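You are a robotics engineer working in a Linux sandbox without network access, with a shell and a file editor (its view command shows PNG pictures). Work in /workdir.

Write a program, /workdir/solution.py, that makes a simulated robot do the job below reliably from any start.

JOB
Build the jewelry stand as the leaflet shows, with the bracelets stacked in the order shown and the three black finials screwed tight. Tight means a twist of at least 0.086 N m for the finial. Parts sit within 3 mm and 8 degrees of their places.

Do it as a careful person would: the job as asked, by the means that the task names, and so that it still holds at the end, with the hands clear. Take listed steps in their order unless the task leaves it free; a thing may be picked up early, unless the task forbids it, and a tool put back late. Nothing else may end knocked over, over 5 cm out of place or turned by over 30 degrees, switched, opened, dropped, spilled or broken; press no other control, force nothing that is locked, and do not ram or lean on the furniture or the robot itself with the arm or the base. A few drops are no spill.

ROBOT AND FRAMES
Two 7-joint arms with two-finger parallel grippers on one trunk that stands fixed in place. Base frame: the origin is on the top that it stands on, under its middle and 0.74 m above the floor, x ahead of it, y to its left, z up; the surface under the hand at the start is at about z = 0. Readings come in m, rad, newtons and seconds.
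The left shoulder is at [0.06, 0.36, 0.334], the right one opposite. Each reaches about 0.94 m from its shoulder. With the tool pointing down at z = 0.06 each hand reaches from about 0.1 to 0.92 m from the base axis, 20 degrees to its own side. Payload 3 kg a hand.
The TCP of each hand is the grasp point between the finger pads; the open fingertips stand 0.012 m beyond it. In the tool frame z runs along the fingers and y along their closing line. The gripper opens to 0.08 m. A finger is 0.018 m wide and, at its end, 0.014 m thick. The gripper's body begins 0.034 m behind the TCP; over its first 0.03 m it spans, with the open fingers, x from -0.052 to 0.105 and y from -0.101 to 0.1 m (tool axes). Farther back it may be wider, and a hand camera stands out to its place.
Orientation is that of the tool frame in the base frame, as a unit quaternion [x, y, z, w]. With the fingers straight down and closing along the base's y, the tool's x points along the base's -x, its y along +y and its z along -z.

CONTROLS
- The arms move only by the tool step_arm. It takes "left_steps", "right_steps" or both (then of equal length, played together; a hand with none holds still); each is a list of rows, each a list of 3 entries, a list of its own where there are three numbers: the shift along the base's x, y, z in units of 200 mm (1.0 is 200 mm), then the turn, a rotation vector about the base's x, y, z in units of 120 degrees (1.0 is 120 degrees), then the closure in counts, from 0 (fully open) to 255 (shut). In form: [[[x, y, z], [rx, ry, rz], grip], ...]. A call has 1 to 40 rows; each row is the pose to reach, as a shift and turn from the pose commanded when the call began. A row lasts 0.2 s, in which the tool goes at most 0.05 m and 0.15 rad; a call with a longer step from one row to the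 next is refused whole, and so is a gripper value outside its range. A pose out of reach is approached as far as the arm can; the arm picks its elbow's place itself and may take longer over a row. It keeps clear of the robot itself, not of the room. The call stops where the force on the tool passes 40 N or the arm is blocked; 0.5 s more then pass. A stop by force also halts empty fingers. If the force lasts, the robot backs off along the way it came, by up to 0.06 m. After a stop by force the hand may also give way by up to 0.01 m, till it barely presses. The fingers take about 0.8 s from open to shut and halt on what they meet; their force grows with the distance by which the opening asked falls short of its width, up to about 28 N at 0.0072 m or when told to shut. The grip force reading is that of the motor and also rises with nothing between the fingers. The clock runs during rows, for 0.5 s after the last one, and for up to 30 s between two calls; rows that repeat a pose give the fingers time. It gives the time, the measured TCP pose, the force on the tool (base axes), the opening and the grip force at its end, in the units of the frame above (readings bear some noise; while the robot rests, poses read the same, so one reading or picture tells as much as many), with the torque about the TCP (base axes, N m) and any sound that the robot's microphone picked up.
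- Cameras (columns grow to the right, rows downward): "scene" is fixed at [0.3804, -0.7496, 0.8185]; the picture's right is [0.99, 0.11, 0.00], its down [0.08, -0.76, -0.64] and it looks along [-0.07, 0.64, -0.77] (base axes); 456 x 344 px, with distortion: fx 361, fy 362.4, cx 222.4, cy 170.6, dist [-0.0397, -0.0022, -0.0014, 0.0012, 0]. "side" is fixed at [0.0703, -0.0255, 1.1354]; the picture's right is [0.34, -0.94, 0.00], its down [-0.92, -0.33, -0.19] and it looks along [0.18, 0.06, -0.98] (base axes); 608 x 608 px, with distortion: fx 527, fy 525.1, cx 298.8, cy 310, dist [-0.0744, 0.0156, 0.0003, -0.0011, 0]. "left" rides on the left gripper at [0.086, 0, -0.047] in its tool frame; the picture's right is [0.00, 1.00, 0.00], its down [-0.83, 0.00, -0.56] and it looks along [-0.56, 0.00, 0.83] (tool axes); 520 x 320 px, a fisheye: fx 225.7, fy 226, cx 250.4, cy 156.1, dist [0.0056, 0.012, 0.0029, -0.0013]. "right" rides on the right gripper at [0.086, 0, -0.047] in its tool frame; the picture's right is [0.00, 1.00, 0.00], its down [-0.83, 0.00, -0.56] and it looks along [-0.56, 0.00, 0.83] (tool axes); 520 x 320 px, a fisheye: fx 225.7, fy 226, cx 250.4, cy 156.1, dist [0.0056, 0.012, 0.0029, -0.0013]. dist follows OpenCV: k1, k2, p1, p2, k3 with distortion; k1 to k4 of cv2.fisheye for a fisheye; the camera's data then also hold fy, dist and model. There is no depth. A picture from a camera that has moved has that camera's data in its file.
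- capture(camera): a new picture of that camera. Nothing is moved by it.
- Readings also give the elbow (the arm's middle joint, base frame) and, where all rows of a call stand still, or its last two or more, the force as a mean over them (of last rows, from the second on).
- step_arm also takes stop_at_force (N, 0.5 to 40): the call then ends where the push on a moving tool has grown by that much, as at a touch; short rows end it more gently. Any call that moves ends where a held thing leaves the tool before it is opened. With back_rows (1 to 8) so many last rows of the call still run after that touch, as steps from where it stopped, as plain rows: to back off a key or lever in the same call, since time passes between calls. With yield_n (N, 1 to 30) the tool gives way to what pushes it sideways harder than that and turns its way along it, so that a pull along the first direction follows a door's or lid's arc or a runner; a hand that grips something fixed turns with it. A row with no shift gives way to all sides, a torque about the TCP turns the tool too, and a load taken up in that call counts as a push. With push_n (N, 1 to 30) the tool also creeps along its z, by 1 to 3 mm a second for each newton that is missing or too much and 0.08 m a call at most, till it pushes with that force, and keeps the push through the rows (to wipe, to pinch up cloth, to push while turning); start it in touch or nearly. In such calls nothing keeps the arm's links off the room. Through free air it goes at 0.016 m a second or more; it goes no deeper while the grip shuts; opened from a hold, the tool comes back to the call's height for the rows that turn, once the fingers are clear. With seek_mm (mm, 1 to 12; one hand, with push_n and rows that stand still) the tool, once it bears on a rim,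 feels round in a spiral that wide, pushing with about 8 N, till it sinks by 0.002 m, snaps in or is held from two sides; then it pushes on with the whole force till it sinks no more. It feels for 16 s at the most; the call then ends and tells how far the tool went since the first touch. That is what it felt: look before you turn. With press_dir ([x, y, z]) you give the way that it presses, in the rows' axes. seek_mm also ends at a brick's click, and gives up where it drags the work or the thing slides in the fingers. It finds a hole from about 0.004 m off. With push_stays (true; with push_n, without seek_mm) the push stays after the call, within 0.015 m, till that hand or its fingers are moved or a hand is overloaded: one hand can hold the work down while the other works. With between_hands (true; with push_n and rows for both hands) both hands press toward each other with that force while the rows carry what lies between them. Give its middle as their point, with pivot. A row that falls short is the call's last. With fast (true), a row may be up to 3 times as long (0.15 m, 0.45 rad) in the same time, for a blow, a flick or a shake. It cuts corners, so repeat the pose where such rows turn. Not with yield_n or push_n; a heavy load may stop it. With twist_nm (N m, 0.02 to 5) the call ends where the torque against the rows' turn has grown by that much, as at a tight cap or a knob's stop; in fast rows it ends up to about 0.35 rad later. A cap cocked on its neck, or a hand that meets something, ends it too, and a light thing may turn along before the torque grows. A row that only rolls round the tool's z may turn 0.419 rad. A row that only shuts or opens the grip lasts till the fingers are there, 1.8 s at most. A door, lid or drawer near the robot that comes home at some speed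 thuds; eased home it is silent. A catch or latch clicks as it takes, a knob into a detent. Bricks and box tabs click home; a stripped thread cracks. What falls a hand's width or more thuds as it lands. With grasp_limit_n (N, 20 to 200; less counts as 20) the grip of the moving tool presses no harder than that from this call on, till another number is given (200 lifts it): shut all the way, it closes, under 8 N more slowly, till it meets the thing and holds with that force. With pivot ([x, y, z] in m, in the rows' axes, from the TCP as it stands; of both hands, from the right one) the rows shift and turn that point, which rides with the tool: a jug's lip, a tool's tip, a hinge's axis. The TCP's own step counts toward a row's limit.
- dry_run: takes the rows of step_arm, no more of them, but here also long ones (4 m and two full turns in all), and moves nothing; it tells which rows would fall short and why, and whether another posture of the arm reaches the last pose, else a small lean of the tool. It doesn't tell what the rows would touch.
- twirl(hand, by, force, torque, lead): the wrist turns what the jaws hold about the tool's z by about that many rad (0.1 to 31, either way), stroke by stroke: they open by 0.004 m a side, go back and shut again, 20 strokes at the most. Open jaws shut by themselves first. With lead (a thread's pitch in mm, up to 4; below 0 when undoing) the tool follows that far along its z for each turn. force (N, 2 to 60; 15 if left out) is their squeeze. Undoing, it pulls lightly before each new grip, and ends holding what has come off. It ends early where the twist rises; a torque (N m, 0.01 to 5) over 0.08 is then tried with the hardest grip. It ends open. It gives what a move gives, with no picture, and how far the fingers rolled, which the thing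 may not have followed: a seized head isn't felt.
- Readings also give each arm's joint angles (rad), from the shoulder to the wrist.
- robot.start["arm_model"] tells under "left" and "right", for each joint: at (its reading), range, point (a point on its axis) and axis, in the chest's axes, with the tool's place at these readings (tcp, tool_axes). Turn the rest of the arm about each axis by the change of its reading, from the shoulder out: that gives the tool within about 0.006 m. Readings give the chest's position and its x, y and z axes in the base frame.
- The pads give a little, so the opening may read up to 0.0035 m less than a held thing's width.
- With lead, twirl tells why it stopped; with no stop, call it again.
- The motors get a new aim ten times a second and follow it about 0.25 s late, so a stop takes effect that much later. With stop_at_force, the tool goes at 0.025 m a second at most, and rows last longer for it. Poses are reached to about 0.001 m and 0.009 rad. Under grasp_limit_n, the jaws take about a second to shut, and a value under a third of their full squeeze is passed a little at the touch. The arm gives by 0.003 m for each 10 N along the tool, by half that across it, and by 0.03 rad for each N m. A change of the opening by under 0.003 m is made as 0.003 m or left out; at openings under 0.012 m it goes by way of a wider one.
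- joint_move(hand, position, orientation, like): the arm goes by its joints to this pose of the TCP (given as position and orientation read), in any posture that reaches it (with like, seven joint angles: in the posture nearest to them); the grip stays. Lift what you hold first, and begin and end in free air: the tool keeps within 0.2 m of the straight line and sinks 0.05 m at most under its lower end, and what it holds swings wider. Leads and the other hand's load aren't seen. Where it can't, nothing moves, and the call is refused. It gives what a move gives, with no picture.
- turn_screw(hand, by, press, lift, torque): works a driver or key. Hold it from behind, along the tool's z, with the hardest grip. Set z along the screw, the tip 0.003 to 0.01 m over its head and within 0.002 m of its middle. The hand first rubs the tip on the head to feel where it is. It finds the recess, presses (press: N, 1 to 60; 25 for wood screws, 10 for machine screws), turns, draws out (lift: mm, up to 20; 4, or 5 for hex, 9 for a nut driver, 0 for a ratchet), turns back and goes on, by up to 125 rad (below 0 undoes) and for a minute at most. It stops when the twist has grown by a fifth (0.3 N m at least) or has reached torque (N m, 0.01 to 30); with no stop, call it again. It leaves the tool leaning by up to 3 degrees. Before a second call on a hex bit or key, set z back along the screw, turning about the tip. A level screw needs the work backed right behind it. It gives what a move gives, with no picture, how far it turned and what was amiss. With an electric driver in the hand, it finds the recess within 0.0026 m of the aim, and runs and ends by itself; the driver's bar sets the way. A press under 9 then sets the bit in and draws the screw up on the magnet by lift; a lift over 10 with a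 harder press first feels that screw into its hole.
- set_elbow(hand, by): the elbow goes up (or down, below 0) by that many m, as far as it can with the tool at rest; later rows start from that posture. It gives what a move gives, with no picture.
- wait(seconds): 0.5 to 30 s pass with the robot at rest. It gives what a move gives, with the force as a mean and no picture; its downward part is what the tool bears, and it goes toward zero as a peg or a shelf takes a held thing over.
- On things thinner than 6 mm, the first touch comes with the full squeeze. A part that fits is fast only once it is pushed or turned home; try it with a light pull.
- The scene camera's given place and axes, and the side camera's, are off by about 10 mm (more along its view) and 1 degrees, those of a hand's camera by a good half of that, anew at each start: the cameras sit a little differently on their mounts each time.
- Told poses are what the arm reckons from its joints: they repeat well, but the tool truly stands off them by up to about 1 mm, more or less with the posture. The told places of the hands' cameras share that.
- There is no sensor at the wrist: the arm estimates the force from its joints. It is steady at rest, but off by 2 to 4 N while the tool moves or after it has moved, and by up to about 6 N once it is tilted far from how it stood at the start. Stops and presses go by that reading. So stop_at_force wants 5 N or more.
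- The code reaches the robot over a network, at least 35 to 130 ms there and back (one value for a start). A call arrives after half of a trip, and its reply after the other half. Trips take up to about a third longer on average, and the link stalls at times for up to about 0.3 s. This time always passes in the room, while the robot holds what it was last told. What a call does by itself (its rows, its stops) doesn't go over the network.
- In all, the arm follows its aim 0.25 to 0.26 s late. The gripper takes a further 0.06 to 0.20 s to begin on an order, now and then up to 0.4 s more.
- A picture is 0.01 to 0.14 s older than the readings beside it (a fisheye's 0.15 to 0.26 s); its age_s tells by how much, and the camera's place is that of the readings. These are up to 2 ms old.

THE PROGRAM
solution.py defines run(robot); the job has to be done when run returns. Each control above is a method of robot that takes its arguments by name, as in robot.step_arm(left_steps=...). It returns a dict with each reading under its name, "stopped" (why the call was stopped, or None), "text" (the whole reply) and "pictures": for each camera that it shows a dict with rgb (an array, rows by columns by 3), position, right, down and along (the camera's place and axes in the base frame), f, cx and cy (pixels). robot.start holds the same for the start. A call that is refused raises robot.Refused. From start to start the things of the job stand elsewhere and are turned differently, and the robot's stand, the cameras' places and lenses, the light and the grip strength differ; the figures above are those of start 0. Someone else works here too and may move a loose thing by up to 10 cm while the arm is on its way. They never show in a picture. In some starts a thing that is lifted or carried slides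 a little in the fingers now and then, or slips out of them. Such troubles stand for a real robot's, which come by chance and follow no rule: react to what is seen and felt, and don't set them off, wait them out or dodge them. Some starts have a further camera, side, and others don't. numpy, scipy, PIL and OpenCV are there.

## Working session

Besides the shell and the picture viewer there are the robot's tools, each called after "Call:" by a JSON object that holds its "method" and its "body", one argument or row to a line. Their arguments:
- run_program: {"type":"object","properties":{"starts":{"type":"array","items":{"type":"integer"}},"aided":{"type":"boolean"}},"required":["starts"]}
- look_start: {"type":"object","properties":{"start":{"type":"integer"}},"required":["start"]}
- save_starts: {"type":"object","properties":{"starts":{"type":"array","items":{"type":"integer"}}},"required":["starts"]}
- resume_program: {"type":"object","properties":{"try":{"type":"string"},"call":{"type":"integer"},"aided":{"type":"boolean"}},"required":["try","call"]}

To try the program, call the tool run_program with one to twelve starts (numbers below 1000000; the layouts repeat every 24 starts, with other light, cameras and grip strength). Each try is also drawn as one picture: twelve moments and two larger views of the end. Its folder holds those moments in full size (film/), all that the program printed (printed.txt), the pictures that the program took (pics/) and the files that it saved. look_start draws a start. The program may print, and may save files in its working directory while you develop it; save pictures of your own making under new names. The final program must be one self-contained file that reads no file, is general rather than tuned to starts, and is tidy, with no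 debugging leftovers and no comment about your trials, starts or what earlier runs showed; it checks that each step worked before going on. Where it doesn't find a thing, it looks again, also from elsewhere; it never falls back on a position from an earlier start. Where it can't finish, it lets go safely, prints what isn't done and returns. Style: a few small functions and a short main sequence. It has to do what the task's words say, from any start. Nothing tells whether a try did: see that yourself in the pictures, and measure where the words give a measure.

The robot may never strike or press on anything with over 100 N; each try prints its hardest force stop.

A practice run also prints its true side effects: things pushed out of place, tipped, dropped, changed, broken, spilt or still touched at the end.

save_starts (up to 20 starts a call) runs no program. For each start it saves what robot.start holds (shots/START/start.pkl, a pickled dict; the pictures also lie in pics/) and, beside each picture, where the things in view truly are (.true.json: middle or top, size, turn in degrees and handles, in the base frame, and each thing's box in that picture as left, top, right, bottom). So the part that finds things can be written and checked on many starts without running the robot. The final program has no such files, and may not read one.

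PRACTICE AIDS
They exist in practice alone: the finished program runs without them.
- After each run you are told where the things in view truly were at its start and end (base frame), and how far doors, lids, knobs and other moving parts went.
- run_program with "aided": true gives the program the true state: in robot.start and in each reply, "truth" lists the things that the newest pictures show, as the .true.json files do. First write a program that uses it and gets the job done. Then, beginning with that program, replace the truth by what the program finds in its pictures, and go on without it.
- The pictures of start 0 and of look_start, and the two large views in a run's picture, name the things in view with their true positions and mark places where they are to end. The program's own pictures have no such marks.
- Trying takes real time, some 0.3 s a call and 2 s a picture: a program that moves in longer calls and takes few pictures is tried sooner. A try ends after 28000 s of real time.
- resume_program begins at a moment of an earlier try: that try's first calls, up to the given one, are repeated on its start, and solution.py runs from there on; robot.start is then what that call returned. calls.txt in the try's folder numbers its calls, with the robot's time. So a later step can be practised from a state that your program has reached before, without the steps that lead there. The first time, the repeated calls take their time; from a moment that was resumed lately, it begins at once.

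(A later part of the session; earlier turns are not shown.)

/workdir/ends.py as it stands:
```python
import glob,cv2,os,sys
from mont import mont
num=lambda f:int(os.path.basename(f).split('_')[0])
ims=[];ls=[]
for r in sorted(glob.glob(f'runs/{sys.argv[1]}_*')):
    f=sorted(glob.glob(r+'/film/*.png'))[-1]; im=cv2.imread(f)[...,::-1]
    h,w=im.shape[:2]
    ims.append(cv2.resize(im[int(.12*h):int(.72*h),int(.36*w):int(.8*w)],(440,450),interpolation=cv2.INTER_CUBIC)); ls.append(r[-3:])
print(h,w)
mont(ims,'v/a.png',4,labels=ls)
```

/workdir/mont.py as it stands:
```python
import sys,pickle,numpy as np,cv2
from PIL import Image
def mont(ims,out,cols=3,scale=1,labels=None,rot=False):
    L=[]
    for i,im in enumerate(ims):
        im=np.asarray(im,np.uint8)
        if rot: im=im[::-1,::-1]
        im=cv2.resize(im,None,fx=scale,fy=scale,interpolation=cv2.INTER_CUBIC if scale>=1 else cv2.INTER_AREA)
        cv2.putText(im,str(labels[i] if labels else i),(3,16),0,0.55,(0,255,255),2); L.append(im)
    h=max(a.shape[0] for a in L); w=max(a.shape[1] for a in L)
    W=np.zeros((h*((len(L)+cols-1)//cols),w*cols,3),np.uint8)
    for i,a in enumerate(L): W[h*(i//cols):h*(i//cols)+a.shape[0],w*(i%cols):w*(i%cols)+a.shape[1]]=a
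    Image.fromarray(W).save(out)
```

```bash
cd /workdir; cmp solution.py solution050.py && echo same; ls; cat build.sh; cat dev.py; cat rs.py; cat res.py 2>/dev/null
```

```text
same
__pycache__
_e.py
_t.py
all3.sh
br.py
build.sh
cam.py
cap.py
dev.py
dims.py
dl.py
dr.sh
e1.py
e10.py
e11.py
e12.py
e13.py
e2.py
e3.py
e4.py
e5.py
e6.py
e7.py
e8.py
e9.py
ed.py
ed1.py
ends.py
explib.py
f1.py
f2.py
f3.py
fake.py
fin.py
fitbase.py
fitbase2.py
fithand.py
fitparts.py
flipl.py
good021
good027
good029
good031
good034
good036
good039
good047
good048
good049
good050
h1.py
h2.py
h3.py
h4.py
h5.py
h6.py
h7.py
lay.py
lf.py
mont.py
off.py
p.sh
pics
pk.py
pm.py
res.py
rf.py
rs.py
runs
s1.py
s2.py
s3.py
s4.py
s5.py
sc.py
shots
sl.py
sm.sh
solution.py
solution049.py
solution050.py
src
st.py
start0
t.py
t1.py
t10.py
t11.py
t12.py
t13.py
t14.py
t15.py
t16.py
t17.py
t18.py
t19.py
t2.py
t20.py
t21.py
t22.py
t23.py
t24.py
t25.py
t26.py
t27.py
t28.py
t29.py
t3.py
t30.py
t31.py
t32.py
t33.py
t34.py
t35.py
t36.py
t37.py
t38.py
t39.py
t4.py
t5.py
t6.py
t7.py
t8.py
t9.py
tab.py
tab.txt
tab2.py
tk.py
v
v.py
vis0.py
xbase.npy
xleft.npy
#!/bin/bash
# build.sh dev.py eX.py: dev build ; build.sh (no args): final build without the # DEV lines
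cd /workdir
if [ $# = 0 ]; then cat src/[0-9]*.py | grep -v '# DEV$' > solution.py; else cat src/[0-9]*.py $@ > solution.py; fi
python3 -m py_compile solution.py && wc -l solution.py
# ---- dev wrapper: saves views, logs calls
import pickle,time,traceback
np.set_printoptions(precision=2,suppress=True,linewidth=170)
LOG=[]; TAG=['']; TRUTH=[None]
def _look(self):
    self.call("wait", seconds=0.5); r=self.robot.capture(camera=self.name); p=r["pictures"][self.name]
    TRUTH[0]=r.get('truth')
    q=dict(p); q['rgb']=cv2.imencode('.png',np.uint8(p['rgb']))[1]
    LOG.append(dict(arm=self.name,picture=q,tool=self.tool,opening=self.opening,mount=self.mount,tag=TAG[0],truth=r.get('truth'),hold=self.hold,mounts=[a.mount for a in B[0].arms],model=MODEL[0],load=[(B[0].loose.index(a.load),a.hold,a.gripped,0,a.hover) if a.load in B[0].loose else None for a in B[0].arms],joints=[a.joints for a in B[0].arms],bodies=[(getattr(getattr(b,'kind',0),'name','base' if b.shape is BASE else 'mat' if b.shape is MAT else 'leaflet'),b.pose,b in B[0].fitted) for b in [B[0].mat,B[0].base]+B[0].leaflets+B[0].loose+B[0].fitted if b]))
    v=View(self,p,self.tool,self.opening); v.index=len(LOG)-1
    return v
Arm.look=_look; B=[]
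_init=Bench.__init__
MODEL=[0]
def _i(self,robot): MODEL[0]={k:robot.start[k] for k in('arm_model','chest position')}; _init(self,robot); B.append(self)
Bench.__init__=_i
_call=Arm.call
def _c(self,control,**k):
    r=_call(self,control,**k); t=said(r)
    if any(w in t for w in('thud','crack','sound','heard','out of reach','left the','passed its limit','blocked','slip')): print('  ##',self.name,control,'t%.0f v%d'%(r['time_s'],len(LOG)),t)
    return r
Arm.call=_c
def wrap(main):
    def run(robot):
        t=time.time()
        try: main(robot)
        except Exception: print(traceback.format_exc())
        pickle.dump(LOG,open('views.pkl','wb')); print('real %.0f s cpu %.0f s views %d'%(time.time()-t,time.process_time(),len(LOG))); print(' '*3000)
    return run
def restore(robot):
    """rebuild the bench from STATE (see rs.py)"""
    import base64
    e=pickle.loads(base64.b64decode(STATE)); st=dict(robot.wait(seconds=0.5)); st.update(e['model'])
    st['pictures']={h:dict(right=X,down=Y,along=Z,position=X) for h in('left','right')}
    class R: pass
    r=R(); r.start=st; b=Bench(r)
    for a,m in zip(b.arms,e['mounts']): a.robot=robot; a.mount=m; a.closure=int(255*(1-min(1,a.opening/WIDE)))
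    for n,pose,f in e['bodies']:
        if n=='mat': b.mat=Body(MAT,pose)
        elif n=='leaflet': b.leaflets.append(Body(LEAFLET,pose))
        elif n=='base': b.base=Body(BASE,pose)
        else: (b.fitted if f else b.loose).append(Part(KINDS[n],pose))
    b.leaflet_spot=b.leaflets[0].middle
    for a,l in zip(b.arms,e['load']):
        if l: a.load=b.loose[l[0]]; a.hold,a.gripped,a.pinch,a.hover=l[1:]; a.closure=255
    return b
def said(r): return ' | '.join(l for l in r['text'].split('\n') if not l.startswith(('left_','right_','time_s','chest')))[:400]
def tr(f=lambda t:True):
    T=TRUTH[0] or []; T=T if isinstance(T,list) else T['things']
    return ' '.join('%s(%d,%d,%d y%d t%d)'%(t['name'].split()[-1],*np.round(np.array(t['centre'])*1000),t['yaw'],t['tilt']) for t in T if f(t))
# rs.py RUN VIEW : writes res.py (STATE at that view) and prints the call number to resume from
import sys,pickle,base64,re
run,i=sys.argv[1],int(sys.argv[2]); L=pickle.load(open(f'runs/{run}/views.pkl','rb')); e=L[i]
if 'model' not in e:
    s=pickle.load(open('shots/%s/start.pkl'%run.split('start')[1],'rb')); e['model']={k:s[k] for k in('arm_model','chest position')}
    e['mounts']=[[x['mount'] for x in L if x['arm']==h][-1] for h in('left','right')]; e['load']=[None,None]
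open('res.py','w').write('STATE=%r\n'%base64.b64encode(pickle.dumps({k:e[k] for k in('model','mounts','load','bodies')})))
print([l for l in open(f'runs/{run}/calls.txt') if 'capture' in l][i-len(L)][:80])
STATE=b'gASV7hQAAAAAAAB9lCiMBW1vZGVslH2UKIwJYXJtX21vZGVslH2UKIwEbGVmdJR9lCiMAmF0lF2UKEe/2NqQA+6iCke/3IRh+fAbhke/lzwMH8jzI0dAA/mW+oLofUe/hijL0SRKYkc/8XNX5nDiwUe/2crAgxJumGWMBXJhbmdllF2UKF2UKEfABuYSg5BC2UdABuYSg5BC2WVdlChHv/ulZX+2mYVHP/ulZX+2mYVlXZQoR8AG5hKDkELZR0AG5hKDkELZZV2UKEc/us7uDzyz5UdACEuCf6Ggz2VdlChHwAbmEoOQQtlHQAbmEoOQQtllXZQoR7/ibkOqebuuR0AI/j0cwQDnZV2UKEfADS6STyJ9A0dAAJ2St/4Ir2VljAVwb2ludJRdlChdlChHP664UeuFHrhHP9cKPXCj1wpHAAAAAAAAAABlXZQoRz+uuFHrhR64Rz/XCj1wo9cKRwAAAAAAAAAAZV2UKEe/sOvt+kP+XUc/07zTWoWHlEc/0kC3gDRtxmVdlChHP2E0BOpKjBVHP9WmtQsPJ7tHP9SGWUr08NhlXZQoRz/WZmZmZmZmRz/fOcDr7fpERz/Lr7fpD/lyZV2UKEc/1mZmZmZmZkc/3znA6+36REc/y6+36Q/5cmVdlChHP9uT3Zf2K2tHP+C3gDRtxdZHP7v7FbVz6rNlZYwEYXhpc5RdlChdlChHAAAAAAAAAABHAAAAAAAAAABHv/AAAAAAAABlXZQoR7/YOvt+kP+XRz/tnoPkJa7mRwAAAAAAAAAAZV2UKEc/2YeT3Zf2K0c/xOO801qFiEe/7N+kP+XJHWVdlChHv9lvAGjbi6xHP+1c+qzZ6D5Hv4QSBbwBo25lXZQoR7/qGJN0vGp/R7/WSowVTJhfRz/dllK9PDYRZV2UKEe/2SOinHeaa0c/7W1c+qzZ6Ee/Gjbi6xxDLWVdlChHPzo24uscQy1HPzOpKjBVMmFHP/AAAAAAAABlZYwGc2xpZGVzlF2UKImJiYmJiYlljAN0Y3CUXZQoRz/bkjopx3mnRz/gt4A0bcXWRz+DC+De0ojOZYwJdG9vbF9heGVzlF2UKF2UKEe/8AAAAAAAAEe/Q6kqMFUyYUc/Ojbi6xxDLWVdlChHv0OpKjBVMmFHP/AAAAAAAABHvzOpKjBVMmFlXZQoR786NuLrHEMtR78zqSowVTJhR7/wAAAAAAAAZWV1jAVyaWdodJR9lChoB12UKEc/5EYKpkwvg0c/07+cYqG1yEc/smixmkFfRkc/+rJMg2ZRbke/mCAc1fmcOUc/8qdxyXD3ukc/5ryUcGTs6mVoCV2UKF2UKEfABuYSg5BC2UdABuYSg5BC2WVdlChHv/ulZX+2mYVHP/ulZX+2mYVlXZQoR8AG5hKDkELZR0AG5hKDkELZZV2UKEc/us7uDzyz5UdACEuCf6Ggz2VdlChHwAbmEoOQQtlHQAbmEoOQQtllXZQoR7/ibkOqebuuR0AI/j0cwQDnZV2UKEfADS6STyJ9A0dAAJ2St/4Ir2VlaBJdlChdlChHP664UeuFHrhHv9cKPXCj1wpHAAAAAAAAAABlXZQoRz+uuFHrhR64R7/XCj1wo9cKRwAAAAAAAAAAZV2UKEc/wZML4N7SiUe/02eg+Qlrukc/00U47zTWoWVdlChHP8k3S8an755Hv9AgxJul41RHP9Grn1WbPQhlXZQoRz/fX2/SH/LlR79fIS13MY/FRz/JqfvnbItEZV2UKEc/319v0h/y5Ue/XyEtdzGPxUc/yan752yLRGVdlChHP+HRTjvNNahHP6x3mmtQsPJHP7fpD/lyR0VlZWgbXZQoXZQoRwAAAAAAAAAARwAAAAAAAAAARz/wAAAAAAAAZV2UKEe/4vGp++dsi0c/6cnuy/sVtUcAAAAAAAAAAGVdlChHP89Vmz0HyEtHP8cDr7fpD/lHP+59Vmz0HyFlXZQoR7/kqMFUyYXwRz/obcXWOIZZRz+WUr08NhE0ZV2UKEc/5kZzgdfb9Uc/4zMzMzMzM0e/2T3Zf2K2rmVdlChHv+TjvNNahYhHP+g9cKPXCj1HPyo24uscQy1lXZQoR79DqSowVTJhR78qNuLrHEMtR7/wAAAAAAAAZWVoJF2UKImJiYmJiYllaCZdlChHP+HRTjvNNahHP6x3mmtQsPJHv3sImg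J1JUZlaChdlChdlChHv/AAAAAAAABHv0o24uscQy1HP0OpKjBVMmFlXZQoR79KNuLrHEMtRz/wAAAAAAAAR78qNuLrHEMtZV2UKEe/Q6kqMFUyYUe/Kjbi6xxDLUe/8AAAAAAAAGVldXWMDmNoZXN0IHBvc2l0aW9ulF2UKEc/Kjbi6xxDLUcAAAAAAAAAAEc/1WBBiTdLx2V1jAZtb3VudHOUXZQojBZudW1weS5fY29yZS5tdWx0aWFycmF5lIwMX3JlY29uc3RydWN0lJOUjAVudW1weZSMB25kYXJyYXmUk5RLAIWUQwFilIeUUpQoSwFLBEsEhpRoVYwFZHR5cGWUk5SMAmY4lImIh5RSlChLA4wBPJROTk5K/////0r/////SwB0lGKJQ4B+/RDATGJgvyB0bUELeuq//OJJd5/44b8w43LWNxG2PzNeQs77/+8/Ji77IJZjXr9lU1xqf/lKvwCA2erB8Py+LUMc6+I2Or8N4C2QoPjhv5m7lpAPeuo/6A2+MJkqqL8AAAAAAAAAAAAAAAAAAAAAAAAAAAAAAAAAAAAAAADwP5R0lGJoVGhXSwCFlGhZh5RSlChLAUsESwSGlGhhiUOAyeqxkL19Xb+FE8lj3Xrqv7uNDZfO9+G/UMJaz1fjtT/25AGl/P/vPxLpyej+wFy/9KxuDBpqRL8AcK4WkWj+vvyp8dJNYkC/K4cW2c734b97FK5H4XrqPxCcM6K0N6i/AAAAAAAAAAAAAAAAAAAAAAAAAAAAAAAAAAAAAAAA8D+UdJRiZYwEbG9hZJRdlChOTmWMBmJvZGllc5RdlCiMA21hdJRoVGhXSwCFlGhZh5RSlChLAUsESwSGlGhhiUOAAAAAAAAA8D8AAAAAAAAAAAAAAAAAAAAAYhBYObTI1j8AAAAAAAAAAAAAAAAAAPA/AAAAAAAAAAAzMzMzMzPDPwAAAAAAAAAAAAAAAAAAAAAAAAAAAADwPwAAAAAAAAAAAAAAAAAAAAAAAAAAAAAAAAAAAAAAAAAAAAAAAAAA8D+UdJRiSwCHlIwEYmFzZZRoVGhXSwCFlGhZh5RSlChLAUsESwSGlGhhiUOAB1wUMyamkTwAAAAAAADwPwAAAAAAAAAAvp8aL90k1j8AAAAAAADwvwdcFDMmppE8AAAAAAAAAAAzMzMzMzPDPwAAAAAAAAAAAAAAAAAAAAAAAAAAAADwP/p+arx0k3g/AAAAAAAAAAAAAAAAAAAAAAAAAAAAAAAAAAAAAAAA8D+UdJRiSwCHlIwHbGVhZmxldJRoVGhXSwCFlGhZh5RSlChLAUsESwSGlGhhiUOAAAAAAAAA8D8AAAAAAAAAAAAAAAAAAAAAz/dT46Wb4D8AAAAAAAAAAAAAAAAAAPA/AAAAAAAAAAAv3SQGgZXDPwAAAAAAAAAAAAAAAAAAAAAAAAAAAADwPwAAAAAAAAAAAAAAAAAAAAAAAAAAAAAAAAAAAAAAAAAAAAAAAAAA8D+UdJRiSwCHlIwEY29uZZRoVGhXSwCFlGhZh5RSlChLAUsESwSGlGhhiUOAB1wUMyamkTwAAAAAAADwPwAAAAAAAAAAfmq8dJMY1D8AAAAAAADwvwdcFDMmppE8AAAAAAAAAAAj2/l+arzEPwAAAAAAAAAAAAAAAAAAAAAAAAAAAADwP/p+arx0k5g/AAAAAAAAAAAAAAAAAAAAAAAAAAAAAAAAAAAAAAAA8D+UdJRiSwGHlGiIaFRoV0sAhZRoWYeUUpQoSwFLBEsEhpRoYYlDgAdcFDMmppE8AAAAAAAA8D8AAAAAAAAAAH5qvHSTGNQ/AAAAAAAA8L8HXBQzJqaRPAAAAAAAAAAAyHa+nxovvT8AAAAAAAAAAAAAAAAAAAAAAAAAAAAA8D/6fmq8dJOYPwAAAAAAAAAAAAAAAAAAAAAAAAAAAAAAAAAAAAAAAPA/lHSUYksBh5SMBmNvbHVtbpRoVGhXSwCFlGhZh5RSlChLAUsESwSGlGhhiUOAB1wUMyamkTwAAAAAAADwPwAAAAAAAAAAehSuR+F61D8AAAAAAADwvwdcFDMmppE8AAAAAAAAAAAQWDm0yHbOPwAAAAAAAAAAAAAAAAAAAAAAAAAAAADwP/p+arx0k5g/AAAAAAAAAAAAAAAAAAAAAAAAAAAAAAAAAAAAAAAA8D+UdJRiSwGHlIwDY3VwlGhUaFdLAIWUaFmHlFKUKEsBSwRLBIaUaGGJQ4AHXBQzJqaRPAAAAAAAAPA/AAAAAAAAAAAnMQisHFrUPwAAAAAAAPC/B1wUMyamkTwAAAAAAAAAADi0yHa+n6o/AAAAAAAAAAAAAAAAAAAAAAAAAAAAAPA/PN9PjZdukj8AAAAAAAAAAAAAAAAAAAAAAAAAAAAAAAAAAA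AAAADwP5R0lGJLAYeUjAxyZWQgYnJhY2VsZXSUaFRoV0sAhZRoWYeUUpQoSwFLBEsEhpRoYYlDgAdcFDMmppE8AAAAAAAA8D8AAAAAAAAAAHoUrkfhetQ/AAAAAAAA8L8HXBQzJqaRPAAAAAAAAAAAEFg5tMh2zj8AAAAAAAAAAAAAAAAAAAAAAAAAAAAA8D/6fmq8dJOYPwAAAAAAAAAAAAAAAAAAAAAAAAAAAAAAAAAAAAAAAPA/lHSUYksBh5SMD3llbGxvdyBicmFjZWxldJRoVGhXSwCFlGhZh5RSlChLAUsESwSGlGhhiUOAB1wUMyamkTwAAAAAAADwPwAAAAAAAAAAehSuR+F61D8AAAAAAADwvwdcFDMmppE8AAAAAAAAAAAQWDm0yHbOPwAAAAAAAAAAAAAAAAAAAAAAAAAAAADwP3sUrkfheqQ/AAAAAAAAAAAAAAAAAAAAAAAAAAAAAAAAAAAAAAAA8D+UdJRiSwGHlIwNdGVhbCBicmFjZWxldJRoVGhXSwCFlGhZh5RSlChLAUsESwSGlGhhiUOAB1wUMyamkTwAAAAAAADwPwAAAAAAAAAAehSuR+F61D8AAAAAAADwvwdcFDMmppE8AAAAAAAAAAAQWDm0yHbOPwAAAAAAAAAAAAAAAAAAAAAAAAAAAADwP3npJjEIrKw/AAAAAAAAAAAAAAAAAAAAAAAAAAAAAAAAAAAAAAAA8D+UdJRiSwGHlIwJdGFsbCBwb3N0lGhUaFdLAIWUaFmHlFKUKEsBSwRLBIaUaGGJQ4AHXBQzJqaRPAAAAAAAAPA/AAAAAAAAAACd76fGSzfZPwAAAAAAAPC/B1wUMyamkTwAAAAAAAAAALgehetRuM4/AAAAAAAAAAAAAAAAAAAAAAAAAAAAAPA/+n5qvHSTmD8AAAAAAAAAAAAAAAAAAAAAAAAAAAAAAAAAAAAAAADwP5R0lGJLAYeUjAttZWRpdW0gcG9zdJRoVGhXSwCFlGhZh5RSlChLAUsESwSGlGhhiUOAB1wUMyamkTwAAAAAAADwPwAAAAAAAAAAne+nxks32T8AAAAAAADwvwdcFDMmppE8AAAAAAAAAAAzMzMzMzPDPwAAAAAAAAAAAAAAAAAAAAAAAAAAAADwP/p+arx0k5g/AAAAAAAAAAAAAAAAAAAAAAAAAAAAAAAAAAAAAAAA8D+UdJRiSwGHlIwKc2hvcnQgcG9zdJRoVGhXSwCFlGhZh5RSlChLAUsESwSGlGhhiUOAB1wUMyamkTwAAAAAAADwPwAAAAAAAAAAne+nxks32T8AAAAAAADwvwdcFDMmppE8AAAAAAAAAAC4HoXrUbiuPwAAAAAAAAAAAAAAAAAAAAAAAAAAAADwP/p+arx0k5g/AAAAAAAAAAAAAAAAAAAAAAAAAAAAAAAAAAAAAAAA8D+UdJRiSwGHlIwDYmFylGhUaFdLAIWUaFmHlFKUKEsBSwRLBIaUaGGJQ4AHXBQzJqaRPAAAAAAAAPA/AAAAAAAAAACd76fGSzfZPwAAAAAAAPC/B1wUMyamkTwAAAAAAAAAALgehetRuK4/AAAAAAAAAAAAAAAAAAAAAAAAAAAAAPA/SOF6FK5HwT8AAAAAAAAAAAAAAAAAAAAAAAAAAAAAAAAAAAAAAADwP5R0lGJLAYeUaNdoVGhXSwCFlGhZh5RSlChLAUsESwSGlGhhiUOAB1wUMyamkTwAAAAAAADwPwAAAAAAAAAAne+nxks32T8AAAAAAADwvwdcFDMmppE8AAAAAAAAAAAzMzMzMzPDPwAAAAAAAAAAAAAAAAAAAAAAAAAAAADwP2ZmZmZmZsY/AAAAAAAAAAAAAAAAAAAAAAAAAAAAAAAAAAAAAAAA8D+UdJRiSwGHlIwGZmluaWFslGhUaFdLAIWUaFmHlFKUKEsBSwRLBIaUaGGJQ4AAAAAAAADwPwAAAAAAAAAAAAAAAAAAAABGtvP91HjRPwAAAAAAAAAAAAAAAAAA8D8AAAAAAAAAAArXo3A9CuM/AAAAAAAAAAAAAAAAAAAAAAAAAAAAAPA/AAAAAAAAAAAAAAAAAAAAAAAAAAAAAAAAAAAAAAAAAAAAAAAAAADwP5R0lGJLAIeUaOZoVGhXSwCFlGhZh5RSlChLAUsESwSGlGhhiUOAAAAAAAAA8D8AAAAAAAAAAAAAAAAAAAAA6iYxCKwcyj8AAAAAAAAAAAAAAAAAAPA/AAAAAAAAAADFILByaJHdPwAAAAAAAAAAAAAAAAAAAAAAAAAAAADwPwAAAAAAAAAAAAAAAAAAAAAAAAAAAAAAAAAAAAAAAAAAAAAAAAAA8D+UdJRiSwCHlGjmaFRoV0sAhZRoWYeUUpQoSwFLBEsEhpRoYYlDgAAAAAAAAPA/AA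AAAAAAAAAAAAAAAAAAAM3MzMzMzMw/AAAAAAAAAAAAAAAAAADwPwAAAAAAAAAAhxbZzvdT4z8AAAAAAAAAAAAAAAAAAAAAAAAAAAAA8D8AAAAAAAAAAAAAAAAAAAAAAAAAAAAAAAAAAAAAAAAAAAAAAAAAAPA/lHSUYksAh5RldS4='
```

```bash
cd /workdir; diff -r good050 src; python3 ends.py 050
```

```text
diff -r good050/70_handling.py src/70_handling.py
29a30
>     drags: bool = False  # the fingertip bears on the part's top instead of its side
250a252,268
> def touch_behind(bench, part, spot, way, tip):
>     """Where a push near a spot meets a part, and where the tool starts if the corners of its tip get low enough."""
>     lane = part.skin[abs(np.cross(part.skin - spot, way)[:, 2]) < 4 * MM]
>     spot = lane[(lane @ way).argmin()]
>     start = spot - tip.mean(0) - (((tip - tip.mean(0)) @ way).max() + SHOVE) * way
>     start[2] = max(bench.ground(start + tip).max(), lane[:, 2].max() - 0.018) + 2 * MM - tip[:, 2].min()
>     return spot, start if (start + tip)[:, 2].min() < lane[:, 2].max() - 3 * MM else None
> 
> 
> def touch_on_top(part, spot, tip):
>     """Like touch_behind, for dragging a long part that lies flat."""
>     axis = part.pose[:3, 0 if part.shape is BAR else 2]
>     spot = part.middle + ((spot - part.middle) @ axis).clip(0.022 - part.shape.radius, part.shape.radius - 0.022) * axis
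>     spot[2] = part.skin[norm((part.skin - spot)[:, :2]) < 0.012, 2].max()
>     return spot, spot + 3 * MM * Z - tip[tip[:, 2] < tip[:, 2].min() + MM].mean(0) if abs(axis[2]) < 0.1 else None
> 
> 
256,257d273
<     lane = part.skin[abs(np.cross(part.skin - spot, way)[:, 2]) < 4 * MM]
<     spot = lane[(lane @ way).argmin()]
260,263c276,278
<     start = spot - tip.mean(0) - (((tip - tip.mean(0)) @ way).max() + SHOVE) * way
<     start[2] = max(room.bench.ground(start + tip).max(), lane[:, 2].max() - 0.018) + 2 * MM - tip[:, 2].min()
<     tool, shove = shift(start) @ tool, None
<     if (start + tip)[:, 2].min() < lane[:, 2].max() - 3 * MM and room.hand_gap(tool, opening, True) > 2 * MM:
---
>     drags, shove = part.kind.turns != ROUND and CHANCE.random() < 0.5, None
>     spot, start = touch_on_top(part, spot, tip) if drags else touch_behind(room.bench, part, spot, way, tip)
>     if start is not None and room.hand_gap(shift(start) @ tool, opening, True) > 2 * MM:
265c280
<             if room.hand_gap(shift(push) @ tool, opening, True) < 2 * MM:
---
>             if room.hand_gap(shift(start + push) @ tool, opening, True) < 2 * MM:
267c282
<             shove = Shove(tool, opening, push, pose) if norm(push) > 3.5 * SHOVE else None
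---
>             shove = Shove(shift(start) @ tool, opening, push, pose, drags) if norm(push) > 3.5 * SHOVE else None
diff -r good050/82_work.py src/82_work.py
103a104,113
> def drag(arm, part, shove):
>     """Bear on a part with a fingertip and draw it along."""
>     steps = np.outer(np.linspace(-0.2, 1, 40).clip(0), np.r_[shove.push, 0, 0, 0])
>     if not arm.steps(steps, push_n=8, press_dir=[0, 0, -1])["stopped"]:
>         part.pose = shove.pose
>     print("  dragged", shove.push / MM, place(arm.tool - shove.tool) / MM, arm.force)  # DEV
>     arm.slide(shift(8 * MM * Z) @ arm.tool, 4 * MM, stop_at_force=15)
>     arm.slide(shift(2 * MM * Z) @ shove.tool, 8 * MM, stop_at_force=9)
> 
> 
109c119,122
<     if not arm.slide(shove.tool, 4 * MM, stop_at_force=9)["stopped"]:
---
>     clear = not arm.slide(shove.tool, 4 * MM, stop_at_force=9)["stopped"]
>     if shove.drags:
>         drag(arm, body, shove)
>     elif clear:
400 640
```

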